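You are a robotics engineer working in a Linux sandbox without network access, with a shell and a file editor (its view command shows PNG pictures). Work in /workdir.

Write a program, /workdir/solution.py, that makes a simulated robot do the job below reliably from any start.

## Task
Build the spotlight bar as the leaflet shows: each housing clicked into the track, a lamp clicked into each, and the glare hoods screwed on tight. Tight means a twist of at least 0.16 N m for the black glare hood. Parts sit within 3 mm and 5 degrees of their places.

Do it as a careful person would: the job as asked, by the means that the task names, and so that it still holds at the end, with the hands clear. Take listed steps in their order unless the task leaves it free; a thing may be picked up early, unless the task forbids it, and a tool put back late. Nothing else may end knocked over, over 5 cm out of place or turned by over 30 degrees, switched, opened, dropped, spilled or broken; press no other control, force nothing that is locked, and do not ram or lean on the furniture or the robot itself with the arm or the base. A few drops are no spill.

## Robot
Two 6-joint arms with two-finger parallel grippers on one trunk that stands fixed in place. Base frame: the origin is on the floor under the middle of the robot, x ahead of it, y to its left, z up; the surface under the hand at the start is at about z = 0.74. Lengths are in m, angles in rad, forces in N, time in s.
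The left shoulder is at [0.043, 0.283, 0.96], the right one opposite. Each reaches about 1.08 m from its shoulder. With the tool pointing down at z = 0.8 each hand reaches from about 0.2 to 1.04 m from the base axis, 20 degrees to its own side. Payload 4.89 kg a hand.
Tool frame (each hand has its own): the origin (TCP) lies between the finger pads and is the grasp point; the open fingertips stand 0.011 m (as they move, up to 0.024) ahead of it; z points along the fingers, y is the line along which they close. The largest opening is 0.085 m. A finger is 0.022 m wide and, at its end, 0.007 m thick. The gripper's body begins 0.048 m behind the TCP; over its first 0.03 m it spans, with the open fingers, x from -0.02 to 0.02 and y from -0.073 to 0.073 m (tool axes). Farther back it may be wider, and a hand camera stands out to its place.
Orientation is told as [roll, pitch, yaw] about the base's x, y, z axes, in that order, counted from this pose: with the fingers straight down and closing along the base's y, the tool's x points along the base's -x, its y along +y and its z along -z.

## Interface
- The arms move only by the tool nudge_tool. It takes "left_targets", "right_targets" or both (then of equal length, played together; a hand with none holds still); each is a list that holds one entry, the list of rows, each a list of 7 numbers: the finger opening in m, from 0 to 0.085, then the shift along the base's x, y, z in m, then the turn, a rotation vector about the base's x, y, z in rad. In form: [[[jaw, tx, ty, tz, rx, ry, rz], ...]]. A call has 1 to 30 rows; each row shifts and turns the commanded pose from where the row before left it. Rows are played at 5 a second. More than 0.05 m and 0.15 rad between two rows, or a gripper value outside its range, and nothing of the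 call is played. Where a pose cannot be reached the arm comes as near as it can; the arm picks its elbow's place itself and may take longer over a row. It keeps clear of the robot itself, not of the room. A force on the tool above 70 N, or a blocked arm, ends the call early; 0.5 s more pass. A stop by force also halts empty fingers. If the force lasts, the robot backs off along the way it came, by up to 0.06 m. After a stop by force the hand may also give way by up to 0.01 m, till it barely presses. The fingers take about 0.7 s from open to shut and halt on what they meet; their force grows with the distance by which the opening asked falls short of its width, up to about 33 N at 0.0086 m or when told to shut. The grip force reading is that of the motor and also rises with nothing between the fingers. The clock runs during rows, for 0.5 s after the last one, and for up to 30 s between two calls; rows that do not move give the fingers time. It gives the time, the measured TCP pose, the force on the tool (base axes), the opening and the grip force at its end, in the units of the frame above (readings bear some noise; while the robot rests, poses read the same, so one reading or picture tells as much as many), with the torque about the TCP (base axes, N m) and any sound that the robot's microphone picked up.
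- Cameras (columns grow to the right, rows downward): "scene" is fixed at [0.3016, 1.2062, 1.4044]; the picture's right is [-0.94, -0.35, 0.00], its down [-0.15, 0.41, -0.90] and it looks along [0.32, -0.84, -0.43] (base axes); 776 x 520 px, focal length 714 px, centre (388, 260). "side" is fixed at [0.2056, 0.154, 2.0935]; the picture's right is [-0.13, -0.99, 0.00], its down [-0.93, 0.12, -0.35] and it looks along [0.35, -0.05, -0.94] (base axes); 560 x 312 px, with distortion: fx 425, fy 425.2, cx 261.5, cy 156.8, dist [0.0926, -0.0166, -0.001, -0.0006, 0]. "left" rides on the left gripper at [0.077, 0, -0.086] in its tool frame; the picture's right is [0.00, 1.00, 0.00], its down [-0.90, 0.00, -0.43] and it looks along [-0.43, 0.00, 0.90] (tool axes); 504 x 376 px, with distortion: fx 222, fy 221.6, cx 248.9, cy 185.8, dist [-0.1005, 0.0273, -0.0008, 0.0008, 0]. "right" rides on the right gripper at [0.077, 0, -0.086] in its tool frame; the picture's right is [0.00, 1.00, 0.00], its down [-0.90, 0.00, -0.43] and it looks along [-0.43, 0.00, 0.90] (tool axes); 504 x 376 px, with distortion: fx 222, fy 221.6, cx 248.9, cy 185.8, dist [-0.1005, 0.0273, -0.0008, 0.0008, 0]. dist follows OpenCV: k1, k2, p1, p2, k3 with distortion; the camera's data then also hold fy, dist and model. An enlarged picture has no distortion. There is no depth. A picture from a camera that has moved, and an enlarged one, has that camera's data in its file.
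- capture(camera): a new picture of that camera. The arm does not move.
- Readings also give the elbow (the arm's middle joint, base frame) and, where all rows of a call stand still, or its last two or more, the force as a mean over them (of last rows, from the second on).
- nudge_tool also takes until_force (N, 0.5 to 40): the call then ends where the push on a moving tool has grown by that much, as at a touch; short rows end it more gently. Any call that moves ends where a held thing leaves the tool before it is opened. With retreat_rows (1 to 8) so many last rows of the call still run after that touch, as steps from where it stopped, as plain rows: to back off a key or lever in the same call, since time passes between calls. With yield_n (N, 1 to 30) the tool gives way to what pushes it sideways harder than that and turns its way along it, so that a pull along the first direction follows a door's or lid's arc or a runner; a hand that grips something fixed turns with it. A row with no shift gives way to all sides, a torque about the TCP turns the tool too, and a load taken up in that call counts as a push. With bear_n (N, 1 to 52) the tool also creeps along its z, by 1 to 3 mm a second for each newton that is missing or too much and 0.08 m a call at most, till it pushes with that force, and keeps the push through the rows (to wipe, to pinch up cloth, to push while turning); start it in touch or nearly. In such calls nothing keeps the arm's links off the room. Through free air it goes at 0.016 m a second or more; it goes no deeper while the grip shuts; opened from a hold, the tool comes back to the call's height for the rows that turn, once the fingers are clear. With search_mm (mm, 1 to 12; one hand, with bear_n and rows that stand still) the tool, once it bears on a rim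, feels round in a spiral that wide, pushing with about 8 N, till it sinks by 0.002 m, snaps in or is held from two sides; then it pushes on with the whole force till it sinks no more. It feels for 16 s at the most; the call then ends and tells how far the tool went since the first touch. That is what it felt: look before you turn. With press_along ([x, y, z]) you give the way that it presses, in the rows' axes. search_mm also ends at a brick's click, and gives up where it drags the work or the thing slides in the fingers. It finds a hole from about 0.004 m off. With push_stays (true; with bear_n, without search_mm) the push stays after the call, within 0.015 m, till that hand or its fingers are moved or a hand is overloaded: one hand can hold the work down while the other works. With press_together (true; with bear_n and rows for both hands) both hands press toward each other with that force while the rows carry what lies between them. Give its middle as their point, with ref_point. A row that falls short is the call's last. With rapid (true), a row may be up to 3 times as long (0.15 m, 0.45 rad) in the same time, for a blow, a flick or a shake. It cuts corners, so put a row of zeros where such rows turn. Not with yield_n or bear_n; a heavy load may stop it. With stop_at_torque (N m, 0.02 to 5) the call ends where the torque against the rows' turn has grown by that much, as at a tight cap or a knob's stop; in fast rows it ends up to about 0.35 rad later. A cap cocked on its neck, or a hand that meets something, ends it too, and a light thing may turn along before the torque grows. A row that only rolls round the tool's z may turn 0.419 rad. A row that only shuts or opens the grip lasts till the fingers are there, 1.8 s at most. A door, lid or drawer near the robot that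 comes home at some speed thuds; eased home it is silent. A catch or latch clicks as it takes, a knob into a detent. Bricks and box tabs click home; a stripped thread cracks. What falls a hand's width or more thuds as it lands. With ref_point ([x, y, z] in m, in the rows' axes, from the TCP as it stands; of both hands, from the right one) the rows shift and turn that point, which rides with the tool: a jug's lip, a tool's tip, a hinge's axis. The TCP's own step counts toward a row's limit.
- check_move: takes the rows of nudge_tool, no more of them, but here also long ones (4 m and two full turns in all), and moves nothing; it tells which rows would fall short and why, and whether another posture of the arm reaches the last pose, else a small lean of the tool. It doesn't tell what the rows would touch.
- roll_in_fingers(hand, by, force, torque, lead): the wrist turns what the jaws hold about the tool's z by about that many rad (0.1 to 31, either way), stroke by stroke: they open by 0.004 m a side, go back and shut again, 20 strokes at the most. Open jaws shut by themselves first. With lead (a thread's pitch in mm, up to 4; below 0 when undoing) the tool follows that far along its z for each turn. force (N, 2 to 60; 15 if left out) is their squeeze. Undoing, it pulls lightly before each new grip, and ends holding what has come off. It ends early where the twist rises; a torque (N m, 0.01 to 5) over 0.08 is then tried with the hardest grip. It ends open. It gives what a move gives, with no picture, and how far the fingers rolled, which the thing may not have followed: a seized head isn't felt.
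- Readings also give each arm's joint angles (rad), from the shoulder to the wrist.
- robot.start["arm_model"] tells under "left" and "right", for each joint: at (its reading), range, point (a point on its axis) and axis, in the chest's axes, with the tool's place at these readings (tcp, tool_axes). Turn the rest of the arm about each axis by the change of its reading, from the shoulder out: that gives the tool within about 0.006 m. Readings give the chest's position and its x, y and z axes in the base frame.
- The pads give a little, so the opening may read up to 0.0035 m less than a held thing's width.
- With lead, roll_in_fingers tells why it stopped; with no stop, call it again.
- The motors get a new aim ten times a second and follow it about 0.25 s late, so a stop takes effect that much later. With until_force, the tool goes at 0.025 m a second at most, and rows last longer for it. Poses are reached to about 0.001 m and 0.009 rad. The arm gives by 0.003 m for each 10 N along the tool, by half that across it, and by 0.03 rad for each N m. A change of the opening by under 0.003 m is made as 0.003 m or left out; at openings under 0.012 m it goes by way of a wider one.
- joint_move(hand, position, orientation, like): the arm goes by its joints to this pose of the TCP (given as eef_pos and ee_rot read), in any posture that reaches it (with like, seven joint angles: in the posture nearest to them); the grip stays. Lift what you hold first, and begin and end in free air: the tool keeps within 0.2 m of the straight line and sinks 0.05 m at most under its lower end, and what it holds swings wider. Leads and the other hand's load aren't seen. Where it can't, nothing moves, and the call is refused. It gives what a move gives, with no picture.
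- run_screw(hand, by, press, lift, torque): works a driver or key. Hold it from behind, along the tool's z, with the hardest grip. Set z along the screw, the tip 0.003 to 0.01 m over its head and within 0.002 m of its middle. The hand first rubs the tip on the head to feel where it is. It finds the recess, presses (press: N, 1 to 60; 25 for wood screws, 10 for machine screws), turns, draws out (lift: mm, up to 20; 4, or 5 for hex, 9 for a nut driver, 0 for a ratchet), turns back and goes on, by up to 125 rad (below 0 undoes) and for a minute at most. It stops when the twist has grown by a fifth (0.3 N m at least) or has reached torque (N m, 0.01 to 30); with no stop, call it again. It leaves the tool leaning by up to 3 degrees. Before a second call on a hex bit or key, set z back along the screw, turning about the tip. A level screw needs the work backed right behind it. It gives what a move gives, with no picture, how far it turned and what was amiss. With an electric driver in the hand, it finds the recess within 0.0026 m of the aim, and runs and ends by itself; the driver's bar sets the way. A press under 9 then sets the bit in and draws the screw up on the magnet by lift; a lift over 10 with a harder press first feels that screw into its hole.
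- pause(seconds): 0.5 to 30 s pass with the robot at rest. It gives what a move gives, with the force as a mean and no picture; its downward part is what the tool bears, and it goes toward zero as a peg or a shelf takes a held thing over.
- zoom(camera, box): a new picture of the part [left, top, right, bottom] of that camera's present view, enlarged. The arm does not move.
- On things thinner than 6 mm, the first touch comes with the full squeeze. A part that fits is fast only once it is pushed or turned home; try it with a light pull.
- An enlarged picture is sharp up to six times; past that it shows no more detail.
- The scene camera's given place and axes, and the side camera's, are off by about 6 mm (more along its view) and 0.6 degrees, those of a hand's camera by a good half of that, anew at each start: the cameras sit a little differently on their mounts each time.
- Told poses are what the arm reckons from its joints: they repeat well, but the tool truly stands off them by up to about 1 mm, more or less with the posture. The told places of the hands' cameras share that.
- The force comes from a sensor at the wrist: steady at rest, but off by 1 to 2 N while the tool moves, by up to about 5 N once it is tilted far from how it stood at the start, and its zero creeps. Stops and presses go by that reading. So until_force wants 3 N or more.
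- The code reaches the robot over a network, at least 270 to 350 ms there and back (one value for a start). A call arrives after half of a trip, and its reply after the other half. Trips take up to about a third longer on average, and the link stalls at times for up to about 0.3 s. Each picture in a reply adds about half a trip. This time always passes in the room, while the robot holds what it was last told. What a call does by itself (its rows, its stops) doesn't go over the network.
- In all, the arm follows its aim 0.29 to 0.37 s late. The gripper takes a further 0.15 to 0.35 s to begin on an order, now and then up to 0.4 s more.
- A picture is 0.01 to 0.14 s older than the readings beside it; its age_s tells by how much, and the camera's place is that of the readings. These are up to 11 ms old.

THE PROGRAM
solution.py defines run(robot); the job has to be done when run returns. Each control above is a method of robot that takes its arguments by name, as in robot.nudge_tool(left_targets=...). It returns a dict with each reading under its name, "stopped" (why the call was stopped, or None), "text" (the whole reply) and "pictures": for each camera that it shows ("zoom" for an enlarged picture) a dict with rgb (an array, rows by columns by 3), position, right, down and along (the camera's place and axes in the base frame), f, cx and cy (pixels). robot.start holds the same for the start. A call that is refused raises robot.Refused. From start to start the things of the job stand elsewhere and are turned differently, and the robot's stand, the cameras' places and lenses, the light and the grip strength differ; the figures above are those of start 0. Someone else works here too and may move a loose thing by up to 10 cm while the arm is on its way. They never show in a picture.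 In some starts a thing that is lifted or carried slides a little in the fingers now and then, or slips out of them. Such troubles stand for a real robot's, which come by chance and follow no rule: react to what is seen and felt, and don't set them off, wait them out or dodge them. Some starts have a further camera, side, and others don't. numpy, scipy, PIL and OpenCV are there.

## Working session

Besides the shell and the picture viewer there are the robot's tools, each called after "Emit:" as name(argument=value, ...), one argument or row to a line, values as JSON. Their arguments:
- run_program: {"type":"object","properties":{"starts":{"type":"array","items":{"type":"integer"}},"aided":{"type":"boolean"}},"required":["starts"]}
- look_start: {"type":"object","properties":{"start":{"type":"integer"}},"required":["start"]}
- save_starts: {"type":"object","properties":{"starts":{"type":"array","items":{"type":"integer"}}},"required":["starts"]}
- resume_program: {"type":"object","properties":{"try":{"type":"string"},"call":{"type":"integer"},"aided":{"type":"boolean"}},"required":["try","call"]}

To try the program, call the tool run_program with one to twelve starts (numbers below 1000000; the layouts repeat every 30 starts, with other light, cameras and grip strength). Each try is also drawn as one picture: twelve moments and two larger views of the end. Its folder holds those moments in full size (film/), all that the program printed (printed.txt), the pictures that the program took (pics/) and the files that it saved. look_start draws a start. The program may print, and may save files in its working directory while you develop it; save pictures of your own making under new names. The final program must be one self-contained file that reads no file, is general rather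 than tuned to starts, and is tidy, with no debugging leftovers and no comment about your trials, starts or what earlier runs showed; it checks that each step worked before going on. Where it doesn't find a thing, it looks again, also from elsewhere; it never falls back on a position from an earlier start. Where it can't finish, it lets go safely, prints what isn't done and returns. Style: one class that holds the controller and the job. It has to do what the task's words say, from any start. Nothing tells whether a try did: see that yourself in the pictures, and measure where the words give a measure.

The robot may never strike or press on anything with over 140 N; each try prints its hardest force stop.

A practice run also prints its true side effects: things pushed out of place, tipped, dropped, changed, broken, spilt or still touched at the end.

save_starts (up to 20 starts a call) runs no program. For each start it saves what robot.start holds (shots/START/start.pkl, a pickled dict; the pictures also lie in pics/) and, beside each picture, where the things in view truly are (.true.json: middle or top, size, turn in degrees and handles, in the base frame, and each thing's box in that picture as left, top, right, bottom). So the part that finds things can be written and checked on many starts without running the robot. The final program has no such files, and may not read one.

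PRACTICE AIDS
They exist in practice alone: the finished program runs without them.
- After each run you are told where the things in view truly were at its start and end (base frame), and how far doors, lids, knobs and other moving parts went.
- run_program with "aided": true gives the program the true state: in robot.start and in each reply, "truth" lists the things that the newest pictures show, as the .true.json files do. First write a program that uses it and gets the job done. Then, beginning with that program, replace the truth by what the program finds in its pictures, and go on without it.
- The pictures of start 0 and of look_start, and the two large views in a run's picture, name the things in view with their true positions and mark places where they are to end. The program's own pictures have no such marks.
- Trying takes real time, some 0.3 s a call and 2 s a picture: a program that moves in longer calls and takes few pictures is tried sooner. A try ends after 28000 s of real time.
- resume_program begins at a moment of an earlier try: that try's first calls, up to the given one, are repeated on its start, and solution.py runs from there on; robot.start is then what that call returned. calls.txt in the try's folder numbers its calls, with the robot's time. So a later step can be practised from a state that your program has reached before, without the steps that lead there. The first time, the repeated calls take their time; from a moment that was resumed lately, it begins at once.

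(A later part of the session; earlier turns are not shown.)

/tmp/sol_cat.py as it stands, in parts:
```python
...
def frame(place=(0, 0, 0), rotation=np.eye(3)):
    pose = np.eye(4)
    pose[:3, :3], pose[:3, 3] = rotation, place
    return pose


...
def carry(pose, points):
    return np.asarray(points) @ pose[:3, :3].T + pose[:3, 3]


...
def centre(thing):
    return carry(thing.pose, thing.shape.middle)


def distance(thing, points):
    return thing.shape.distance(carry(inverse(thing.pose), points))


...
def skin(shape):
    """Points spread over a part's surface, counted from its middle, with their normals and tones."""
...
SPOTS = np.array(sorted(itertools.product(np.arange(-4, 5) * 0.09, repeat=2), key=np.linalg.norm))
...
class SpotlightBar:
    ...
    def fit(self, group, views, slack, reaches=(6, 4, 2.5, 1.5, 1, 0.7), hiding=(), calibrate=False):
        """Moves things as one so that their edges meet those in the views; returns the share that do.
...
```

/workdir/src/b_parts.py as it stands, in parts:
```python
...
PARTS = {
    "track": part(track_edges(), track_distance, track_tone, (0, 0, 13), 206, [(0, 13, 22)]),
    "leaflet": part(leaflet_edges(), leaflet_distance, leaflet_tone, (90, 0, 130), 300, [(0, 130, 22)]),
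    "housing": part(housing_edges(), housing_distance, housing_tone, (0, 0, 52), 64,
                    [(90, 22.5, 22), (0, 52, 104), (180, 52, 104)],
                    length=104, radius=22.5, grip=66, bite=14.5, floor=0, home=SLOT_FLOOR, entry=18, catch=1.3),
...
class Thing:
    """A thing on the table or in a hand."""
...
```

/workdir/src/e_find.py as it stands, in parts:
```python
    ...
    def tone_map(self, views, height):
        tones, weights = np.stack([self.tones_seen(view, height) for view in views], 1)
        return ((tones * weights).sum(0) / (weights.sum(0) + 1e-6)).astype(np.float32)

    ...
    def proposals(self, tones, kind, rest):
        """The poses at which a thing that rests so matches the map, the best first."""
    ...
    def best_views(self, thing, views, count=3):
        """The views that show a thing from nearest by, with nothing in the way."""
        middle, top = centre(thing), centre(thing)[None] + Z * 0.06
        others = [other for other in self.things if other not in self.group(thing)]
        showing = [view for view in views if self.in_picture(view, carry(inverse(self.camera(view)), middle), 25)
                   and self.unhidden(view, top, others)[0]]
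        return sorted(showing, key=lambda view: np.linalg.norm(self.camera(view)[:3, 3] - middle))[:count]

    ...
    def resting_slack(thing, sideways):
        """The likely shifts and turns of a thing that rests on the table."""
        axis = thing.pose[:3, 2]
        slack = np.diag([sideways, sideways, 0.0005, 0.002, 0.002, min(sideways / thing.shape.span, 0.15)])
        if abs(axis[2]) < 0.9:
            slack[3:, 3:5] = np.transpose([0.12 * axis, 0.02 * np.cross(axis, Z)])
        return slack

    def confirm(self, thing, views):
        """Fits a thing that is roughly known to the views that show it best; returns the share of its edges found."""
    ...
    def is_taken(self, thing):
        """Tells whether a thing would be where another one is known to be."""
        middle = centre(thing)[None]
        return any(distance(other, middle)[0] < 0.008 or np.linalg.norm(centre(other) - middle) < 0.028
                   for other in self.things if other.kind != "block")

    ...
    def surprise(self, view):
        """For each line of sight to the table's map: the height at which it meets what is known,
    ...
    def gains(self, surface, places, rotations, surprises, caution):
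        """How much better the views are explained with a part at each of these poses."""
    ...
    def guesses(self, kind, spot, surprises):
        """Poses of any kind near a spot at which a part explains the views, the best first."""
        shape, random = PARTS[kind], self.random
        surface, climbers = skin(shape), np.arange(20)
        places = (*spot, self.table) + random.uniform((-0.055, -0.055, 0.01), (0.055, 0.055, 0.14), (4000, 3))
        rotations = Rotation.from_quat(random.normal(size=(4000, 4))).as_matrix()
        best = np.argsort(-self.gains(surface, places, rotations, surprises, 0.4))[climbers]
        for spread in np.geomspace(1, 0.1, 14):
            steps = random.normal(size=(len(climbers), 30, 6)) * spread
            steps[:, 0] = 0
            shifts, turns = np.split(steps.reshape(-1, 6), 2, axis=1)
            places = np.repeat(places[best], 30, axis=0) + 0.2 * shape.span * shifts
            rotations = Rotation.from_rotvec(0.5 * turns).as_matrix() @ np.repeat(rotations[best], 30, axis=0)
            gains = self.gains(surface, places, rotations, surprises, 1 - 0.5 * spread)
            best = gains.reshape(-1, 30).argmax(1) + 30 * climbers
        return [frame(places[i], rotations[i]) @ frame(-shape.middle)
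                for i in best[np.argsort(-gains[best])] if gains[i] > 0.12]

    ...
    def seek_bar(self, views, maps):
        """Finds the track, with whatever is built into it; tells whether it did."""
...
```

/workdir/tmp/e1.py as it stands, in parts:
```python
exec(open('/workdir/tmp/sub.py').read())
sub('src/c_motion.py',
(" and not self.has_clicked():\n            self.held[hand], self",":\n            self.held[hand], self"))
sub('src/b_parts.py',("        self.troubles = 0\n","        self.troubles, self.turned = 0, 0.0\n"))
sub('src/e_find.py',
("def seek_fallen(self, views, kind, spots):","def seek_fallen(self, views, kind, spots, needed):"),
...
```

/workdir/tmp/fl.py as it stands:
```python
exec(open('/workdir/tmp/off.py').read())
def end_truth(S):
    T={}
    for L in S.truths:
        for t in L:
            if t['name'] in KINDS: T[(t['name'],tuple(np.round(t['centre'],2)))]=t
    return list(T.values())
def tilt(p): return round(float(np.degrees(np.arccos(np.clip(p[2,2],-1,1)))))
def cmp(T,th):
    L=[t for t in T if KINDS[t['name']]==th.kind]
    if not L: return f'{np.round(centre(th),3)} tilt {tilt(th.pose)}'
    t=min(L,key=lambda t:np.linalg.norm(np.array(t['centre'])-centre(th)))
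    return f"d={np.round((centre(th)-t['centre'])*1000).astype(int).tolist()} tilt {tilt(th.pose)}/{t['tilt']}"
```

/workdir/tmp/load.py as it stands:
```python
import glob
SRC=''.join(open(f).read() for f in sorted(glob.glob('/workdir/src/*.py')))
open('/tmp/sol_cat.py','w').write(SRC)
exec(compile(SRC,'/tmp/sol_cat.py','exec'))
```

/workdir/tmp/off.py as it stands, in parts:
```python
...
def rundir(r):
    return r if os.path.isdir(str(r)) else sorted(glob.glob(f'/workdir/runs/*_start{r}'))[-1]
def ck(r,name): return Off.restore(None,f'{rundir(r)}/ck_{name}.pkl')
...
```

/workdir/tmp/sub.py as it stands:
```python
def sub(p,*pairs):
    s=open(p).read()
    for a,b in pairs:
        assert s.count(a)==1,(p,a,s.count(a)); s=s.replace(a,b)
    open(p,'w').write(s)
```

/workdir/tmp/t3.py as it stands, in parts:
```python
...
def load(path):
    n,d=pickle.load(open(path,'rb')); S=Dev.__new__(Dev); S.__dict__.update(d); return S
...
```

```bash
cd /workdir && sed -n 1,14p runs/021_start173/log.txt | cut -c1-400; sed -n 40,50p runs/021_start173/tap.txt | cut -c1-330; for r in 019_start104 019_start91 019_start94 021_start160 019_start100; do echo == $r; grep -n "left the tool\|thud" runs/$r/tap.txt | cut -c1-360 | head -3; grep -B3 -A3 "slipped" runs/$r/log.txt | head -8 | cut -c1-330; done
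```

```text
[18] stock False table 0.74 trac[0.771, 0.071, 0.752] hous[0.599, 0.468, 0.762] hous[0.886, 0.094, 0.762] hous[0.911, 0.468, 0.763] hood[0.73, 0.333, 0.762] hood[0.616, 0.219, 0.762] hood[0.647, -0.002, 0.762] lamp[0.687, -0.185, 0.782] lamp[0.754, -0.189, 0.782] lamp[0.617, -0.184, 0.782] bloc[0.687, -0.185, 0.757]
[48] stock False table 0.74 trac[0.772, 0.072, 0.752] hous[0.599, 0.468, 0.762] hous[0.887, 0.093, 0.762] hous[0.911, 0.467, 0.763] hood[0.73, 0.332, 0.762] hood[0.616, 0.219, 0.762] hood[0.647, -0.002, 0.762] lamp[0.687, -0.186, 0.782] lamp[0.754, -0.19, 0.782] lamp[0.618, -0.182, 0.782] bloc[0.687, -0.185, 0.757]
[59] calibrate right True 0.7395070917390298
[70] calibrate left True 0.7397809961995693
[70] stock False table 0.7398 trac[0.77, 0.076, 0.752] hous[0.597, 0.472, 0.762] hous[0.885, 0.097, 0.762] hous[0.91, 0.471, 0.763] hood[0.728, 0.336, 0.762] hood[0.614, 0.223, 0.762] hood[0.645, 0.001, 0.762] lamp[0.68, -0.187, 0.782] lamp[0.747, -0.192, 0.782] lamp[0.611, -0.183, 0.782] bloc[0.687, -0.185, 0.757]
[70] PICK housing left 0.79 [0.9054 0.4899 0.7685] 0.063
[73] confirm housing 0.97 [0.9095 0.4716 0.7625]
[73] confirm housing 0.97 [0.9095 0.4716 0.7624]
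[78] RECOVER
Looking again, since the housing has slipped out of the fingers.
[95] stock False table 0.7398 trac[0.77, 0.075, 0.752] hous[0.598, 0.473, 0.761] hous[0.885, 0.098, 0.762] hood[0.727, 0.336, 0.761] hood[0.613, 0.223, 0.762] hood[0.645, 0.001, 0.761] lamp[0.679, -0.187, 0.782] lamp[0.747, -0.191, 0.783] lamp[0.611, -0.183, 0.782] bloc[0.687, -0.185, 0.757]
[125] stock False table 0.7398 trac[0.77, 0.076, 0.752] hous[0.597, 0.471, 0.761] hous[0.884, 0.098, 0.762] hood[0.727, 0.337, 0.761] hood[0.614, 0.223, 0.761] hood[0.645, 0.002, 0.761] lamp[0.68, -0.188, 0.782] lamp[0.747, -0.192, 0.783] lamp[0.611, -0.184, 0.783] bloc[0.687, -0.185, 0.757]
[125] PICK housing left 0.79 [0.5975 0.4523 0.7669] 0.063
[128] confirm housing 1.0 [0.5978 0.4715 0.7623]
40 capture right
41 t=90.8 nudge_tool right {'rows': (7, 0.085, [0.1607, -0.0502, 0.0002, 0.0, 0.0, 0.0])} -> p[0.6603, -0.0501, 1.0402] r[0.0, 0.0, 0.0] F[0.0, -0.2, -0.5] T[0.01, 0.0, -0.01] w0.0852 g0.1 stop=None []
42 capture right
43 t=94.2 nudge_tool right {'rows': (9, 0.085, [-0.0003, -0.2199, -0.0002, 0.0, 0.0, 0.0])} -> p[0.6598, -0.2697, 1.0396] r[0.0, 0.0, 0.0] F[-0.1, 0.2, -0.5] T[-0.04, 0.0, -0.01] w0.0852 g0.0 stop=None []
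44 capture right
45 t=97.2 nudge_tool right {'rows': (7, 0.085, [0.1402, -0.0003, 0.0004, 0.0, 0.0, 0.0])} -> p[0.8001, -0.2704, 1.0403] r[0.0, 0.0, 0.0] F[-0.3, -0.3, -0.3] T[0.04, -0.03, 0.0] w0.0852 g0.1 stop=None []
46 capture right
47 t=101.0 nudge_tool right {'rows': (11, 0.085, [-0.1401, -0.2496, -0.0003, 0.0, 0.0, 0.0])} -> p[0.6595, -0.5192, 1.0402] r[0.0, 0.0, 0.0] F[0.1, 0.1, -0.8] T[-0.01, 0.02, 0.0] w0.0852 g0.1 stop=None []
48 capture right
49 t=112.5 nudge_tool right {'rows': (23, 0.085, [0.0089, 0.5907, -0.1624, 0.0, -0.44, -0.0])} -> p[0.6688, 0.071, 0.8776] r[0.0, -0.438, 0.0] F[-0.1, -1.3, -1.2] T[0.13, -0.1, 0.13] w0.0852 g0.0 stop=None []
50 capture right
== 019_start104
63:63 t=170.3 nudge_tool left {'rows': (6, 0.034, [0.0, 0.0, 0.07, 0.0, 0.0, 0.0])} -> p[0.7029, 0.1352, 0.839] r[-0.005, 0.782, -1.435] F[0.8, -1.1, 0.6] T[0.05, 0.14, 0.05] w0.034 g0.0 stop=stopped in row 6 (left hand): the held thing left the tool; the commanded pose is now the measured one ['stopped in row 6 (left hand): the held thing left the tool; the
[58] confirm housing 0.89 [0.7004 0.1544 0.7634]
[58] confirm housing 0.91 [0.6998 0.2807 0.7634]
[63] RECOVER
Looking again, since the housing has slipped out of the fingers.
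[81] stock True table 0.7405 trac[0.825, 0.091, 0.753] hous[0.698, 0.281, 0.763] hood[0.441, 0.313, 0.762] hood[0.686, -0.037, 0.762] hood[0.407, -0.046, 0.762] lamp[0.729, -0.278, 0.782] lamp[0.791, -0.306, 0.782] lamp[0.668, -0.25, 0.782] bloc[0.736, -0.281, 0.757] hous[0.833, 0.216, 0.8] leaf[0.999, -0.057, 0.871] hous[0.673,
[81] PICK housing left 0.79 [0.6756 0.1307 0.7683] 0.063
[84] confirm housing 0.96 [0.674  0.1486 0.7633]
== 019_start91
98:98 t=259.7 nudge_tool left {'until_force': 8, 'rows': (4, 0.034, [-0.0002, 0.0, -0.0398, 0.0059, 0.002, -0.0042])} -> p[0.8097, 0.2081, 0.799] r[0.005, 0.005, -1.574] F[1.2, -0.1, 0.1] T[-0.09, 0.19, -0.01] w0.0348 g2.6 stop=stopped in row 4 (left hand): the held thing left the tool; the commanded pose is now the measured one ['stopped in row 4 (left hand
[92] confirm housing 0.93 [0.9215 0.2484 0.7629]
[96] SET DOWN
[98] RECOVER
Looking again, since the housing has slipped out of the fingers.
[116] stock True table 0.7402 trac[0.72, -0.08, 0.753] leaf[0.979, -0.105, 0.87] hood[0.503, -0.217, 0.762] hood[0.56, -0.105, 0.761] hood[0.834, -0.057, 0.761] lamp[0.648, -0.346, 0.782] lamp[0.523, -0.4, 0.782] lamp[0.586, -0.373, 0.782] bloc[0.585, -0.371, 0.757] hous[0.71, 0.045, 0.8] hous[0.72, -0.08, 0.8] hous[0.81, 0.225,
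[116] PICK housing left 0.79 [0.8095 0.2055 0.7678] 0.063
[119] confirm housing 0.98 [0.8102 0.2236 0.7624]
== 019_start94
62:62 t=170.8 nudge_tool right {'rows': (23, 0.034, [0.1622, -0.1144, 0.0688, 0.7157, -1.5062, -0.4161])} -> p[0.5385, -0.0049, 0.9601] r[-0.222, 0.543, 0.646] F[-0.6, 0.5, 0.2] T[-0.07, -0.02, 0.07] w0.034 g0.1 stop=stopped in row 7 (right hand): the held thing left the tool; the commanded pose is now the measured one ['heard: thud', 'stopped in row 7 (righ
[57] confirm housing 0.97 [ 0.4986 -0.      0.763 ]
[57] confirm housing 0.97 [ 0.4986 -0.      0.763 ]
[62] RECOVER
Looking again, since the housing has slipped out of the fingers.
[80] stock False table 0.7399 trac[0.68, -0.1, 0.753] hous[0.805, -0.01, 0.764] hood[0.526, -0.207, 0.762] hood[0.8, -0.159, 0.762] hood[0.789, -0.255, 0.761] lamp[0.733, -0.42, 0.783] lamp[0.799, -0.435, 0.782] lamp[0.864, -0.45, 0.782] bloc[0.803, -0.435, 0.757] hous[0.685, -0.225, 0.8] hous[0.487, -0.02, 0.762]
[110] stock True table 0.7399 trac[0.68, -0.099, 0.752] hous[0.807, -0.01, 0.763] hood[0.525, -0.208, 0.761] hood[0.799, -0.159, 0.761] hood[0.789, -0.255, 0.761] lamp[0.733, -0.42, 0.783] lamp[0.799, -0.435, 0.783] lamp[0.865, -0.45, 0.782] bloc[0.803, -0.435, 0.757] hous[0.685, -0.224, 0.799] hous[0.488, -0.02, 0.763] leaf[0.9
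[110] PICK housing right 0.79 [ 0.5047 -0.012   0.7687] 0.063
== 021_start160
75:75 t=196.7 nudge_tool right {'rows': (6, 0.034, [0.0, 0.0, 0.07, 0.0, 0.0, 0.0])} -> p[0.464, 0.1915, 0.8391] r[0.0, 0.772, 2.545] F[1.6, -0.9, -0.4] T[0.07, 0.14, -0.02] w0.0343 g0.0 stop=stopped in row 6 (right hand): the held thing left the tool; the commanded pose is now the measured one ['stopped in row 6 (right hand): the held thing left the tool; t
[71] confirm housing 0.97 [0.4796 0.1809 0.7629]
[71] confirm housing 0.97 [0.4795 0.1809 0.7631]
[75] RECOVER
Looking again, since the housing has slipped out of the fingers.
[94] fallen housing [0.4975 0.1997 0.7645] tilt 89 False False
[94] stock False table 0.7404 trac[0.86, -0.1, 0.753] hous[0.937, 0.254, 0.762] hous[0.686, 0.339, 0.763] hood[0.665, -0.043, 0.761] hood[0.719, -0.187, 0.761] hood[0.584, -0.011, 0.761] lamp[0.718, -0.386, 0.783] lamp[0.652, -0.398, 0.783] lamp[0.786, -0.375, 0.783] bloc[0.725, -0.388, 0.757] hous[0.497, 0.2, 0.764]
[124] stock False table 0.7404 trac[0.859, -0.1, 0.753] hous[0.937, 0.254, 0.762] hous[0.686, 0.339, 0.763] hood[0.665, -0.044, 0.76] hood[0.719, -0.187, 0.76] hood[0.583, -0.012, 0.76] lamp[0.719, -0.387, 0.783] lamp[0.651, -0.398, 0.783] lamp[0.786, -0.375, 0.783] bloc[0.725, -0.388, 0.757] hous[0.497, 0.199, 0.764]
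--
== 019_start100
172:172 t=424.4 nudge_tool right {'until_force': 6, 'rows': (12, 0.0238, [0.0, 0.0, -0.037, 0.0, 0.0, 0.0])} -> p[0.8741, 0.0202, 0.9011] r[-0.002, -0.342, 0.37] F[-0.1, 1.1, 0.3] T[-0.18, -0.05, -0.04] w0.024 g0.1 stop=stopped in row 5 (right hand): the held thing left the tool; the commanded pose is now the measured one ['stopped in row 5 (right hand): the
[167] bar [-0.1 -0.1 -0.3] -0.0016 share 0.87
[168] bar [-0.2  0.2  0.4] 0.0007 share 0.9
[172] RECOVER
Looking again, since the lamp has slipped out of the fingers.
[191] stock False table 0.7399 trac[0.861, -0.101, 0.752] hood[0.666, -0.043, 0.762] hood[0.719, -0.186, 0.761] hood[0.583, -0.012, 0.761] bloc[0.723, -0.385, 0.757] hous[0.842, -0.225, 0.799] hous[0.879, 0.023, 0.8] hous[0.86, -0.101, 0.799] lamp[0.842, -0.225, 0.843] lamp[0.86, -0.101, 0.843]
[221] stock False table 0.7399 trac[0.861, -0.101, 0.753] hood[0.665, -0.044, 0.761] hood[0.72, -0.186, 0.76] hood[0.583, -0.012, 0.761] bloc[0.723, -0.385, 0.757] hous[0.842, -0.225, 0.799] hous[0.879, 0.023, 0.8] hous[0.861, -0.101, 0.8] lamp[0.842, -0.225, 0.843] lamp[0.86, -0.101, 0.844]
[221] RECOVER
```

```bash
cd /workdir && sed -n 76,80p runs/021_start173/tap.txt | cut -c1-420; ls runs/021_start173/film; python3 - <<'E'
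exec(open('/workdir/tmp/load.py').read())
import pickle,json,glob
xs=[]
for s in range(30):
    T={}
    for f in glob.glob(f'/workdir/shots/{s}/**/*.true.json',recursive=True):
        d=json.load(open(f))
        for t in (d if isinstance(d,list) else d.get('things',[])): T[(t['name'],tuple(np.round(t['centre'],2)))]=t
    print(s,' '.join(f"{k[0].split()[-1][:4]}({k[1][0]:.2f},{k[1][1]:.2f})" for k in sorted(T) if 'lamp' not in k[0] or 'block' in k[0]))
E
```

```text
76 t=195.2 nudge_tool left {'rows': (1, 0.034, [0.0, 0.0, 0.0, 0.0, 0.0, 0.0])} -> p[0.9057, 0.4898, 0.7687] r[-0.005, 0.775, 1.777] F[-3.5, -1.0, -2.9] T[-0.2, -0.37, 0.33] w0.0448 g37.3 stop=None []
77 t=197.4 nudge_tool left {'rows': (6, 0.034, [0.0, 0.0, 0.07, 0.0, 0.0, 0.0])} -> p[0.9057, 0.4897, 0.8386] r[-0.007, 0.775, 1.775] F[-3.3, -1.5, -5.0] T[-0.24, -0.38, 0.35] w0.0448 g37.4 stop=None []
78 t=200.4 nudge_tool left {'rows': (26, 0.034, [-0.142, -0.2892, 0.0676, 1.5182, -1.2426, -1.045])} -> p[0.864, 0.4056, 0.9594] r[-0.562, 0.405, 1.143] F[-2.9, -0.9, -3.2] T[-0.17, -0.46, 0.28] w0.0344 g0.0 stop=stopped in row 10 (left hand): the held thing left the tool; the commanded pose is now the measured one ['heard: thud', 'stopped in row 10 (left hand): the held thing left the tool; the commanded pose is now
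79 t=204.2 nudge_tool left {'rows': (14, 0.034, [-0.364, -0.0056, 0.1204, 0.794, 0.0302, -1.1668])} -> p[0.5003, 0.3994, 1.0792] r[0.0, 0.0, 0.003] F[0.1, -0.2, 0.0] T[0.03, 0.03, 0.01] w0.0344 g0.1 stop=None []
80 capture left
00_0s.png
01_53s.png
02_91s.png
03_152s.png
04_233s.png
05_362s.png
06_544s.png
07_792s.png
08_1126s.png
09_1316s.png
10_1544s.png
11_1822s.png
0 hood(0.58,0.01) hood(0.62,-0.11) hood(0.77,0.38) trac(0.76,0.08) hous(0.50,0.40) hous(0.64,0.37) hous(0.88,0.46) bloc(0.72,-0.25)
1 hood(0.50,-0.22) hood(0.56,-0.11) hood(0.83,-0.06) trac(0.72,-0.08) hous(0.59,0.08) hous(0.81,0.34) hous(0.93,0.18) bloc(0.59,-0.37)
2 hood(0.48,0.04) hood(0.65,-0.10) hood(0.77,-0.32) trac(0.77,0.02) hous(0.44,0.21) hous(0.62,0.06) hous(0.66,0.30) bloc(0.57,-0.27)
3 hood(0.56,-0.04) hood(0.57,-0.40) hood(0.68,-0.03) leaf(0.96,-0.09) trac(0.52,-0.16) hous(0.51,0.19) hous(0.65,0.30) hous(0.72,0.12) bloc(0.74,-0.31)
4 hood(0.53,-0.21) hood(0.79,-0.26) hood(0.80,-0.16) leaf(0.96,-0.08) trac(0.68,-0.10) hous(0.43,0.06) hous(0.50,0.00) hous(0.81,-0.01) bloc(0.80,-0.44)
5 hood(0.51,-0.07) hood(0.55,0.21) hood(0.78,-0.01) trac(0.67,-0.05) hous(0.39,0.26) hous(0.73,0.25) hous(0.82,0.10) bloc(0.62,-0.33)
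6 hood(0.50,0.35) hood(0.57,-0.24) hood(0.58,0.29) trac(0.75,0.02) hous(0.56,0.09) hous(0.74,0.43) hous(0.81,0.29) bloc(0.73,-0.28)
7 hood(0.58,-0.01) hood(0.58,0.14) hood(0.72,0.01) trac(0.66,-0.14) hous(0.78,0.11) hous(0.84,-0.00) hous(0.87,0.26) bloc(0.83,-0.31)
8 hood(0.47,0.34) hood(0.52,-0.34) hood(0.77,-0.21) leaf(0.92,-0.05) trac(0.66,-0.07) hous(0.64,0.38) hous(0.76,0.02) hous(0.78,0.24) bloc(0.70,-0.34)
9 hood(0.43,-0.20) hood(0.49,-0.08) hood(0.57,-0.14) trac(0.73,-0.05) hous(0.47,0.07) hous(0.53,0.20) hous(0.63,0.33) bloc(0.67,-0.34)
10 hood(0.58,-0.01) hood(0.66,-0.04) hood(0.72,-0.19) trac(0.86,-0.10) hous(0.48,0.18) hous(0.69,0.34) hous(0.94,0.26) bloc(0.72,-0.39)
11 hood(0.56,-0.16) hood(0.61,0.12) hood(0.66,0.20) trac(0.77,0.12) hous(0.50,0.27) hous(0.62,0.30) hous(0.65,0.46) bloc(0.79,-0.30)
12 hood(0.63,-0.16) hood(0.72,0.25) hood(0.84,0.26) trac(0.76,-0.05) hous(0.48,0.03) hous(0.53,0.26) hous(0.88,0.12) bloc(0.79,-0.36)
13 hood(0.49,0.36) hood(0.56,0.10) hood(0.68,0.47) trac(0.74,0.12) hous(0.55,0.22) hous(0.69,0.38) hous(0.87,0.23) bloc(0.78,-0.19)
14 hood(0.41,-0.05) hood(0.44,0.31) hood(0.69,-0.04) trac(0.83,0.09) hous(0.49,0.15) hous(0.70,0.16) hous(0.70,0.28) bloc(0.73,-0.28)
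15 hood(0.59,-0.17) hood(0.71,-0.16) hood(0.81,0.16) leaf(1.01,-0.04) trac(0.53,0.15) hous(0.63,-0.04) hous(0.70,0.28) hous(0.74,0.03) bloc(0.72,-0.36)
16 hood(0.45,-0.08) hood(0.81,0.10) hood(0.87,-0.24) trac(0.72,0.05) hous(0.56,0.10) hous(0.59,0.37) hous(0.72,0.36) bloc(0.66,-0.32)
17 hood(0.50,0.09) hood(0.68,0.32) hood(0.81,0.02) leaf(0.96,-0.02) trac(0.53,-0.15) hous(0.58,0.19) hous(0.63,0.01) hous(0.82,0.24) bloc(0.63,-0.32)
18 hood(0.41,0.11) hood(0.50,-0.14) hood(0.83,-0.03) trac(0.73,0.03) hous(0.54,0.38) hous(0.77,0.31) hous(0.78,0.45) bloc(0.63,-0.26)
19 hood(0.50,-0.07) hood(0.57,0.14) hood(0.61,0.24) trac(0.68,-0.05) hous(0.82,0.04) hous(0.83,0.18) hous(0.85,0.35) bloc(0.72,-0.36)
20 hood(0.54,0.22) hood(0.73,0.15) hood(0.78,-0.27) trac(0.67,-0.11) hous(0.50,-0.01) hous(0.78,0.04) hous(0.80,-0.16) bloc(0.77,-0.37)
21 hood(0.46,0.09) hood(0.60,0.13) hood(0.84,0.21) trac(0.72,0.11) hous(0.50,0.21) hous(0.74,0.46) hous(0.95,0.43) bloc(0.75,-0.20)
22 hood(0.49,-0.26) hood(0.51,-0.17) hood(0.51,-0.02) trac(0.70,-0.17) hous(0.52,0.26) hous(0.61,0.13) hous(0.68,0.17) bloc(0.68,-0.46)
23 hood(0.62,0.22) hood(0.65,0.00) hood(0.73,0.34) trac(0.77,0.08) hous(0.60,0.47) hous(0.88,0.10) hous(0.91,0.47) bloc(0.68,-0.19)
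24 hood(0.42,-0.25) hood(0.54,0.05) hood(0.58,-0.28) trac(0.68,-0.09) hous(0.72,0.07) hous(0.73,0.22) hous(0.79,0.03) bloc(0.69,-0.42)
25 hood(0.65,-0.10) hood(0.88,-0.10) hood(0.88,0.24) trac(0.75,-0.03) hous(0.57,0.07) hous(0.78,0.24) hous(0.88,0.10) bloc(0.83,-0.30)
26 hood(0.57,-0.02) hood(0.64,0.18) hood(0.88,0.13) trac(0.76,0.04) hous(0.52,0.31) hous(0.80,0.51) hous(0.97,0.40) bloc(0.72,-0.26)
27 hood(0.45,-0.14) hood(0.57,0.01) hood(0.79,0.03) trac(0.67,0.01) hous(0.46,0.22) hous(0.64,0.33) hous(0.91,0.29) bloc(0.70,-0.35)
28 hood(0.50,-0.02) hood(0.77,0.00) hood(0.77,0.14) leaf(0.94,0.08) trac(0.65,0.09) hous(0.47,0.22) hous(0.51,0.41) hous(0.80,0.49) bloc(0.60,-0.21)
29 hood(0.55,0.01) hood(0.55,0.18) hood(0.73,-0.44) trac(0.67,-0.05) hous(0.37,0.12) hous(0.54,0.32) hous(0.77,-0.06) bloc(0.75,-0.35)
```

View /workdir/runs/021_start173/film.png

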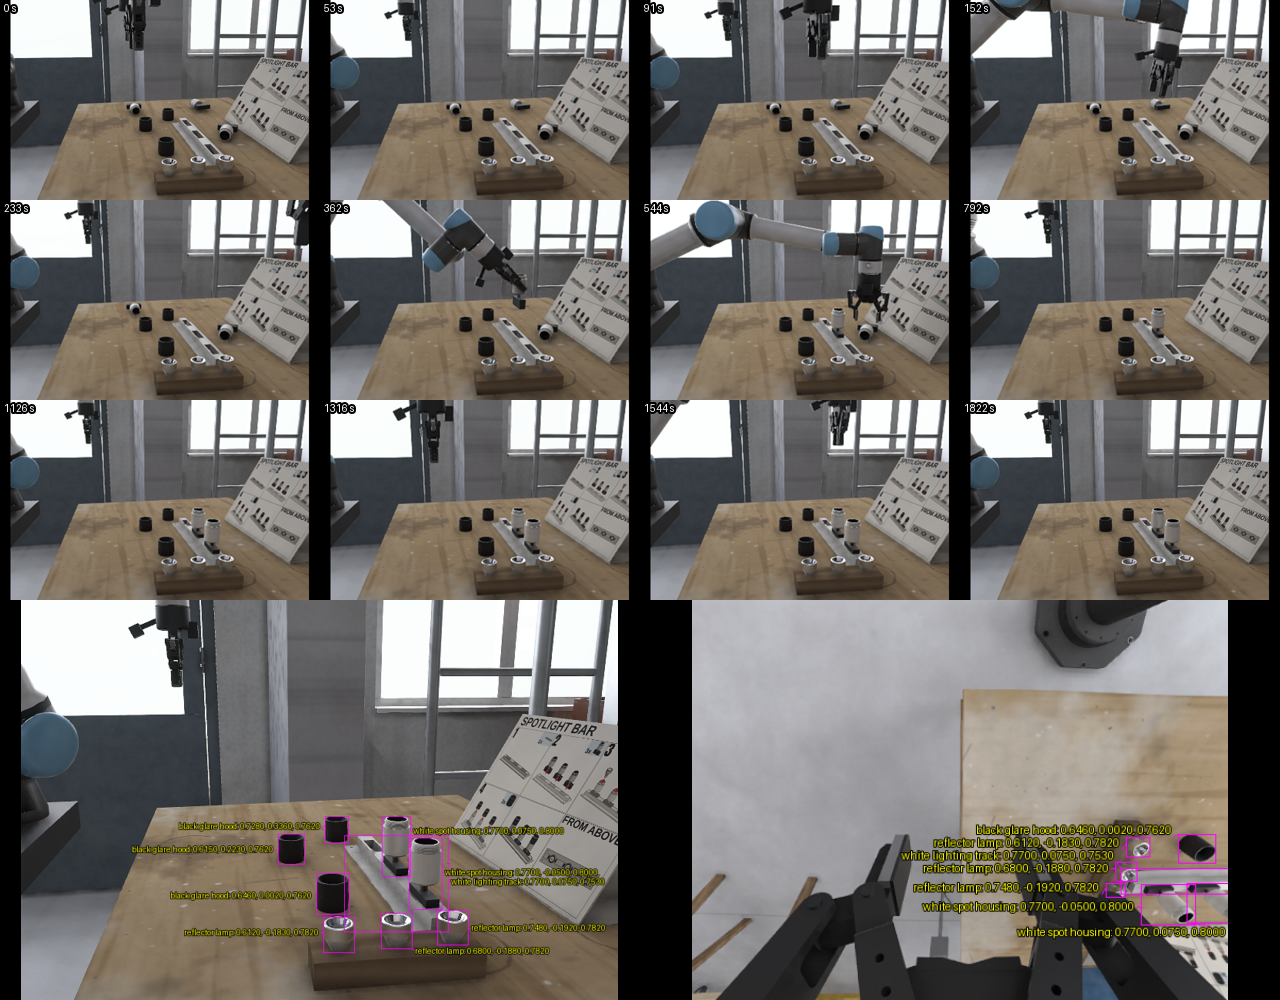

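```bash
cd /workdir && cp -r src src_ctx4 && python3 - <<'E'
exec(open('tmp/sub.py').read())
sub('src/b_parts.py',('(90, 0, 130), 300, [(0, 130, 22)])','(10, 0, 22), 345, [(0, 22, 22)])'))
sub('src/e_find.py',('np.diag([sideways, sideways, 0.0005, 0.002, 0.002,','np.diag([sideways, sideways, 0.0002, 0.002, 0.002,'))
E
cat > tmp/o15.py <<'E'
exec(open("/workdir/tmp/fl.py").read())
# leaflet on all stock checkpoints and surveys
def test(S,V,name):
    S.things=[t for t in S.things if t.kind!='leaflet']; rest,h=PARTS['leaflet'].rests[0]; t0=time.time()
    P=S.proposals(S.tone_map(V,h),'leaflet',rest)[:8]; out=[]
    for p in P:
        th=Thing('leaflet',p)
        if not S.is_taken(th): out.append((p[:2,3].round(2).tolist(),len(S.best_views(th,V)),round(float(S.confirm(th,V)),2)))
    print(name,f'{time.time()-t0:.0f}s',out,flush=True)
for r in (151,160,173,184):
    fs=sorted(int(f.split('ck_s')[1][:-4]) for f in glob.glob(rundir(r)+'/ck_s*.pkl'))
    for n in fs[:4]:
        S=ck(r,f's{n}')
        if not S.bar_known: S.seek_bar(S.views,functools.cache(lambda h:S.tone_map(S.views,h)))
        test(S,S.views,(r,n))
for r in (122,125,129,132,136,138,139,147):
    S=ck(r,'end'); test(S,S.views[:8],r)
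E
python3 tmp/o15.py
```

```text
(151, 18) 4s [([0.89, -0.11], 3, 0.88), ([0.33, 0.68], 1, 0.11), ([0.33, -0.61], 1, 0.11), ([0.33, 0.63], 1, 0.11), ([0.33, -0.55], 0, 0.0), ([0.68, -0.07], 3, 0.61), ([0.61, 0.63], 2, 0.18), ([0.61, 0.68], 1, 0.15)]
(151, 39) 4s [([0.88, -0.11], 3, 1.0), ([0.32, 0.68], 1, 0.22), ([0.32, 0.62], 1, 0.18), ([0.32, -0.61], 0, 0.0), ([0.67, -0.08], 3, 0.56), ([0.32, -0.54], 0, 0.0), ([0.6, 0.64], 1, 0.13), ([0.6, 0.62], 2, 0.19)]
(151, 71) 5s [([0.88, -0.11], 3, 1.0), ([0.32, 0.68], 0, 0.0), ([0.32, 0.62], 0, 0.0), ([0.32, -0.61], 0, 0.0), ([0.32, -0.54], 0, 0.0), ([0.68, -0.08], 3, 0.56), ([0.6, 0.65], 1, 0.07), ([1.05, -0.11], 2, 0.64)]
(151, 112) 5s [([0.88, -0.11], 3, 1.0), ([0.32, 0.68], 1, 0.22), ([0.32, 0.62], 0, 0.0), ([0.32, -0.61], 1, 0.11), ([0.68, -0.08], 3, 0.57), ([0.32, -0.55], 0, 0.0), ([0.6, 0.65], 1, 0.12), ([0.6, 0.69], 2, 0.1)]
(160, 18) 5s [([0.96, -0.18], 2, 0.96), ([0.82, -0.09], 3, 0.56), ([0.32, 0.63], 0, 0.0), ([0.32, 0.57], 0, 0.0), ([0.37, -0.61], 1, 0.18), ([0.61, 0.68], 2, 0.12), ([0.37, -0.55], 1, 0.11), ([0.61, 0.58], 3, 0.3)]
(160, 48) 5s [([0.96, -0.18], 3, 0.95), ([0.82, -0.09], 3, 0.66), ([0.5, -0.57], 3, 0.08), ([0.5, -0.63], 3, 0.09), ([1.07, -0.18], 3, 0.42), ([0.72, -0.11], 3, 0.19)]
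(160, 68) 5s [([0.95, -0.18], 3, 1.0), ([0.81, -0.09], 3, 0.66), ([0.49, -0.57], 3, 0.07), ([1.06, -0.18], 2, 0.34), ([0.49, -0.63], 3, 0.06), ([0.72, -0.11], 3, 0.17), ([0.73, -0.13], 3, 0.18)]
(160, 94) 3s [([0.96, -0.18], 3, 1.0), ([0.82, -0.09], 3, 0.59), ([0.32, 0.63], 0, 0.0), ([0.32, 0.68], 0, 0.0), ([0.32, 0.51], 0, 0.0), ([0.37, -0.61], 1, 0.13), ([0.37, -0.55], 1, 0.12), ([0.6, 0.67], 1, 0.12)]
(173, 18) 3s [([0.96, 0.07], 3, 1.0), ([0.73, 0.07], 3, 0.59), ([0.61, -0.63], 2, 0.04), ([0.61, -0.51], 2, 0.04), ([0.32, 0.65], 0, 0.0), ([0.31, 0.56], 0, 0.0), ([0.32, -0.51], 0, 0.0), ([0.32, -0.54], 0, 0.0)]
(173, 48) 5s [([0.96, 0.07], 3, 0.89), ([0.73, 0.08], 3, 0.59), ([0.7, 0.68], 3, 0.24), ([0.63, 0.64], 3, 0.2), ([1.06, 0.08], 1, 0.36), ([0.64, 0.69], 3, 0.19), ([0.61, -0.63], 3, 0.05)]
(173, 70) 5s [([0.95, 0.08], 3, 1.0), ([0.72, 0.08], 3, 0.57), ([0.7, 0.69], 3, 0.23), ([1.07, 0.08], 1, 0.29), ([0.63, 0.64], 3, 0.2), ([0.64, 0.69], 3, 0.2), ([0.6, -0.63], 3, 0.05)]
(173, 95) 3s [([0.95, 0.08], 3, 1.0), ([0.73, 0.08], 3, 0.55), ([0.6, -0.63], 2, 0.03), ([0.6, -0.51], 2, 0.03), ([0.32, 0.64], 0, 0.0), ([0.32, 0.67], 0, 0.0), ([0.31, -0.54], 0, 0.0), ([0.31, -0.51], 0, 0.0)]
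(184, 18) 3s [([0.86, -0.08], 3, 0.97), ([0.33, 0.69], 1, 0.05), ([0.32, -0.63], 0, 0.0), ([0.63, -0.09], 3, 0.56), ([0.61, 0.69], 2, 0.07), ([0.86, -0.26], 3, 0.46), ([1.01, -0.08], 3, 0.61), ([0.6, 0.5], 2, 0.31)]
(184, 39) 3s [([0.86, -0.08], 3, 1.0), ([0.32, 0.69], 0, 0.0), ([0.33, -0.63], 0, 0.0), ([0.32, 0.64], 0, 0.0), ([0.63, -0.09], 3, 0.55), ([0.33, -0.54], 0, 0.0), ([0.86, -0.26], 3, 0.45), ([0.6, 0.69], 2, 0.06)]
(184, 73) 3s [([0.86, -0.08], 3, 1.0), ([0.32, 0.69], 0, 0.0), ([0.32, 0.64], 0, 0.0), ([0.33, -0.63], 0, 0.0), ([0.63, -0.09], 3, 0.62), ([0.6, 0.67], 1, 0.09), ([0.86, -0.26], 3, 0.47), ([0.6, 0.62], 2, 0.14)]
(184, 103) 5s [([0.86, -0.07], 3, 1.0), ([0.63, -0.09], 3, 0.53), ([0.86, -0.26], 3, 0.4), ([0.94, -0.08], 3, 0.41), ([0.33, -0.63], 1, 0.04), ([1.02, -0.08], 2, 0.52), ([1.11, -0.15], 1, 0.17), ([1.11, -0.11], 1, 0.27)]
122 3s [([0.85, 0.03], 3, 1.0), ([0.32, -0.51], 0, 0.0), ([0.73, 0.02], 3, 0.54), ([0.73, -0.04], 3, 0.46), ([0.32, 0.62], 0, 0.0), ([0.32, 0.67], 0, 0.0), ([0.32, -0.37], 0, 0.0), ([0.31, 0.54], 0, 0.0)]
125 3s [([0.86, -0.02], 3, 1.0), ([0.32, -0.53], 0, 0.0), ([0.32, -0.63], 1, 0.08), ([0.32, 0.68], 0, 0.0), ([0.6, 0.64], 1, 0.16), ([1.01, 0.01], 2, 0.73), ([0.94, -0.01], 2, 0.42), ([0.63, -0.15], 3, 0.5)]
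129 3s [([0.86, -0.01], 3, 1.0), ([0.33, -0.52], 0, 0.0), ([0.33, 0.69], 1, 0.13), ([0.33, -0.63], 1, 0.04), ([0.9, 0.12], 3, 0.38), ([0.6, 0.58], 2, 0.28), ([0.6, 0.62], 2, 0.23), ([1.01, 0.01], 2, 0.65)]
132 3s [([0.94, -0.04], 3, 1.0), ([0.72, -0.05], 3, 0.64), ([0.32, 0.64], 0, 0.0), ([0.95, 0.11], 3, 0.82), ([0.93, -0.15], 3, 0.54), ([0.61, -0.56], 2, 0.1), ([0.61, -0.63], 1, 0.06), ([0.37, -0.6], 1, 0.09)]
136 3s [([0.88, 0.05], 3, 1.0), ([0.32, 0.65], 0, 0.0), ([0.33, -0.6], 0, 0.0), ([0.33, -0.5], 0, 0.0), ([0.33, -0.63], 0, 0.0), ([0.33, -0.54], 0, 0.0), ([0.91, 0.12], 3, 0.42), ([0.59, 0.58], 2, 0.14)]
138 3s [([0.88, 0.08], 3, 1.0), ([0.33, -0.63], 1, 0.03), ([0.33, -0.51], 0, 0.0), ([0.69, 0.02], 3, 0.46), ([0.78, 0.06], 3, 0.45), ([0.33, 0.67], 0, 0.0), ([0.32, 0.6], 0, 0.0), ([0.32, -0.37], 0, 0.0)]
139 3s [([0.91, -0.01], 2, 1.0), ([0.32, -0.59], 0, 0.0), ([0.33, 0.65], 0, 0.0), ([0.32, -0.63], 1, 0.07), ([0.32, -0.51], 0, 0.0), ([1.0, -0.05], 3, 0.38), ([1.0, -0.02], 2, 0.41)]
147 3s [([0.86, -0.02], 3, 1.0), ([0.32, -0.51], 0, 0.0), ([0.32, -0.59], 0, 0.0), ([0.32, 0.68], 0, 0.0), ([0.63, 0.01], 3, 0.51), ([0.6, 0.69], 1, 0.18), ([0.6, 0.62], 2, 0.25), ([1.01, -0.0], 2, 0.73)]
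```

```bash
cd /workdir && sed -i 's/if gains\[i\] > 0.12\]/if gains[i] > 0.05]/' src/e_find.py && cat > tmp/o16.py <<'E'
exec(open("/workdir/tmp/fl.py").read())
out=[]
def cands(S,views,kind,T,name):
    su={id(v):S.surprise(v) for v in views}
    for spot in SPOTS[:9]+S.last_seen[kind]:
        near=S.best_views(Thing(kind,frame((*spot,S.table))),views,5)
        for pose in S.guesses(kind,spot,[su[id(v)] for v in near])[:8] if near[1:] else ():
            th=Thing(kind,pose)
            if (sh:=S.best_views(th,views,4))[1:]:
                j=S.fit([th],sh,(0.004,0.005,0.15,0.15),(8,5,3,2,1.5,1),S.things)
                if j<0.4: continue
                single=[S.fit([Thing(kind,th.pose)],[v],(0.001,0.0005,0.005,0.005),(2,1.5,1),S.things) for v in sh]
                pts=carry(th.pose,th.shape.middle+skin(th.shape)[0])
                pen=min(pts[:,2].min()-S.table,distance(S.track,pts).min())
                gap=min(pen,min(distance(o,pts).min() for o in S.things))
                near5=[su[id(v)] for v in S.best_views(th,views,5)]
                gain=S.gains(skin(th.shape),centre(th)[None],th.pose[None,:3,:3],near5,1)[0]
                L=[t for t in T if KINDS[t['name']]==kind]; t=min(L,key=lambda t:np.linalg.norm(np.array(t['centre'])-centre(th))) if L else dict(centre=[0,0,0],tilt=0)
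                dt=abs(tilt(th.pose)-t['tilt']); dt=min(dt,abs(180-tilt(th.pose)-t['tilt'])) if kind=='hood' else dt
                out.append(dict(name=name,kind=kind,j=j,single=single,pen=pen,gap=gap,gain=gain,d=np.linalg.norm(np.array(t['centre'])-centre(th)),dt=dt,pose=th.pose,truth=tuple(t['centre']),
                   known=min([np.linalg.norm(centre(o)-centre(th)) for o in S.known(kind)]+[1])))
for r in map(int,sys.argv[1:]):
    S=ck(r,'end'); T=end_truth(S); S.last_seen={}; S.random=np.random.default_rng(0)
    for kind,plan,pose in S.drops:
        S.last_seen[kind]=carry(pose,PARTS[kind].middle)[:2]; cands(S,S.views[:8],kind,T,(r,plan))
pickle.dump(out,open(f'/workdir/tmp/cands_{sys.argv[1]}.pkl','wb'))
E
export OMP_NUM_THREADS=1 OPENBLAS_NUM_THREADS=1; time (python3 tmp/o16.py 122 125 129 132 & python3 tmp/o16.py 136 138 139 147; wait)
```

```text
Still running in the background as job /tmp/bash_jobs.1000/ac2dfe772d5f (pid 5353).
```

```bash
cd /workdir && cat /tmp/bash_jobs.1000/ac2dfe772d5f/stderr | tail -5; cat > tmp/o17.py <<'E'
import pickle,numpy as np,itertools
C=pickle.load(open('/workdir/tmp/cands_122.pkl','rb'))+pickle.load(open('/workdir/tmp/cands_136.pkl','rb'))
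for c in C: c['b2']=np.mean(sorted(c['single'])[-2:]); c['m']=np.mean(c['single'])
f=lambda c:f"j{c['j']:.2f} b{c['b2']:.2f} m{c['m']:.2f} g{c['gain']:.2f} pen{c['pen']*1000:.0f}/{c['gap']*1000:.0f} d{c['d']*1000:.0f} dt{c['dt']:.0f}"
for kind in ('housing','lamp','hood'):
    print('=====',kind)
    K=[c for c in C if c['kind']==kind and c['known']>0.022]
    true=lambda c:c['d']<0.009 and c['dt']<12
    for key,g in itertools.groupby(sorted(K,key=lambda c:(c['name'][0],c['truth'])),key=lambda c:(c['name'][0],c['truth'])):
        g=list(g); t=[c for c in g if true(c)]; w=[c for c in g if not true(c) and c['d']<0.022]; w2=[c for c in g if c['d']>=0.022 and c['pen']>-0.004 and c['gap']<0.005]
        print(key[0],'T',f(max(t,key=lambda c:c['j'])) if t else '-'*40,'| near',f(max(w,key=lambda c:c['j'])) if w else '','| far',f(max(w2,key=lambda c:c['j']+c['b2'])) if w2 else '')
E
python3 tmp/o17.py
```

```text
real	10m40.462s
user	19m43.871s
sys	0m44.702s
===== housing
125 T ---------------------------------------- | near  | far j0.91 b0.96 m0.92 g0.82 pen0/0 d1043 dt99
132 T j0.86 b0.88 m0.83 g0.51 pen-1/-1 d1 dt0 | near  | far 
132 T j0.82 b0.83 m0.82 g0.74 pen0/0 d1 dt0 | near  | far 
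132 T j0.76 b0.78 m0.76 g0.17 pen1/1 d1 dt0 | near j0.42 b0.47 m0.45 g0.25 pen0/0 d7 dt16 | far 
136 T j0.80 b0.86 m0.80 g0.68 pen1/1 d2 dt0 | near  | far 
136 T j0.85 b0.97 m0.88 g0.32 pen-0/-0 d1 dt1 | near  | far 
136 T j0.77 b0.84 m0.80 g0.43 pen1/1 d2 dt0 | near  | far 
===== lamp
122 T j0.78 b0.96 m0.79 g0.66 pen55/-19 d0 dt1 | near j0.53 b0.59 m0.55 g0.54 pen56/-18 d5 dt23 | far 
122 T j0.76 b0.78 m0.78 g0.81 pen56/-18 d1 dt4 | near j0.60 b0.61 m0.61 g0.52 pen54/-16 d9 dt20 | far j0.45 b0.64 m0.49 g0.19 pen25/-33 d136 dt101
122 T j0.78 b0.86 m0.77 g0.28 pen-1/-1 d1 dt1 | near j0.42 b0.57 m0.50 g0.06 pen-2/-2 d6 dt22 | far j0.40 b0.53 m0.47 g0.07 pen13/-27 d125 dt58
125 T ---------------------------------------- | near  | far j0.79 b0.84 m0.81 g0.48 pen0/0 d1042 dt0
132 T j0.63 b0.80 m0.66 g0.17 pen-1/-1 d1 dt5 | near  | far 
132 T j0.75 b0.85 m0.77 g0.27 pen-1/-1 d2 dt9 | near j0.70 b0.71 m0.70 g-0.11 pen-10/-10 d2 dt33 | far 
132 T j0.75 b0.81 m0.81 g0.72 pen32/-3 d0 dt7 | near j0.71 b0.72 m0.72 g0.63 pen25/-10 d3 dt28 | far 
139 T j0.74 b0.89 m0.83 g0.53 pen-1/-1 d1 dt2 | near j0.48 b0.61 m0.53 g0.49 pen-2/-2 d4 dt15 | far j0.42 b0.62 m0.49 g0.31 pen39/-16 d139 dt36
139 T ---------------------------------------- | near  | far j0.50 b0.58 m0.56 g0.11 pen35/-18 d242 dt155
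147 T j0.72 b0.92 m0.84 g0.41 pen61/-17 d1 dt1 | near  | far 
147 T j0.77 b0.91 m0.81 g0.34 pen-0/-0 d1 dt0 | near j0.43 b0.54 m0.48 g0.20 pen-2/-2 d6 dt30 | far 
147 T j0.77 b0.91 m0.81 g0.76 pen56/-18 d1 dt2 | near  | far 
===== hood
122 T j0.88 b1.00 m0.98 g0.85 pen-3/-3 d2 dt1 | near j0.56 b0.68 m0.59 g0.68 pen-4/-4 d2 dt89 | far 
122 T j0.92 b1.00 m1.00 g0.39 pen-4/-4 d3 dt1 | near j0.49 b0.61 m0.52 g0.68 pen-4/-4 d2 dt90 | far 
122 T j0.91 b0.95 m0.91 g0.86 pen-0/-0 d1 dt1 | near j0.54 b0.73 m0.64 g0.82 pen1/1 d8 dt16 | far 
125 T ---------------------------------------- | near  | far j1.00 b1.00 m1.00 g0.85 pen-3/-3 d962 dt2
129 T j0.91 b0.95 m0.95 g1.71 pen78/-11 d1 dt1 | near j0.69 b0.81 m0.81 g1.60 pen76/-10 d4 dt13 | far 
129 T j1.00 b0.99 m0.99 g1.95 pen77/-11 d1 dt0 | near j0.48 b0.48 m0.48 g1.64 pen76/-11 d0 dt90 | far j0.51 b0.49 m0.43 g0.19 pen-0/-16 d76 dt35
129 T j0.85 b0.93 m0.93 g1.63 pen77/-11 d1 dt1 | near j0.47 b0.64 m0.56 g1.47 pen68/-13 d5 dt16 | far j0.93 b0.57 m0.47 g0.01 pen14/-49 d174 dt68
132 T j0.90 b0.93 m0.91 g0.96 pen-2/-2 d2 dt2 | near j0.53 b0.60 m0.53 g0.87 pen-3/-3 d2 dt88 | far 
132 T ---------------------------------------- | near  | far j0.55 b0.61 m0.59 g0.95 pen-2/-2 d116 dt3
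136 T j1.00 b1.00 m1.00 g0.89 pen-2/-2 d1 dt1 | near j0.58 b0.69 m0.60 g0.80 pen-3/-3 d2 dt90 | far 
136 T j0.81 b0.91 m0.85 g0.94 pen-2/-2 d1 dt2 | near j0.53 b0.69 m0.59 g0.89 pen2/2 d7 dt86 | far j0.41 b0.54 m0.44 g0.87 pen2/2 d118 dt74
136 T j0.96 b0.99 m0.97 g0.88 pen1/1 d2 dt0 | near j0.55 b0.78 m0.62 g0.46 pen-11/-11 d8 dt13 | far 
138 T j0.93 b0.96 m0.96 g2.18 pen78/-10 d1 dt1 | near j0.56 b0.57 m0.57 g2.08 pen75/-11 d6 dt38 | far j0.57 b0.62 m0.62 g0.23 pen29/-19 d49 dt30
138 T j0.83 b0.98 m0.92 g1.65 pen78/-7 d1 dt2 | near j0.50 b0.65 m0.54 g1.65 pen77/-8 d2 dt88 | far 
147 T j0.90 b1.00 m0.89 g0.97 pen-2/-2 d1 dt2 | near j0.48 b0.62 m0.47 g0.91 pen-3/-3 d2 dt88 | far 
147 T j0.82 b0.86 m0.83 g1.01 pen-3/-3 d3 dt2 | near j0.49 b0.62 m0.51 g0.92 pen-3/-3 d3 dt89 | far 
147 T j0.90 b1.00 m1.00 g0.92 pen-2/-2 d1 dt1 | near j0.52 b0.70 m0.56 g0.85 pen-3/-3 d2 dt88 | far 
```

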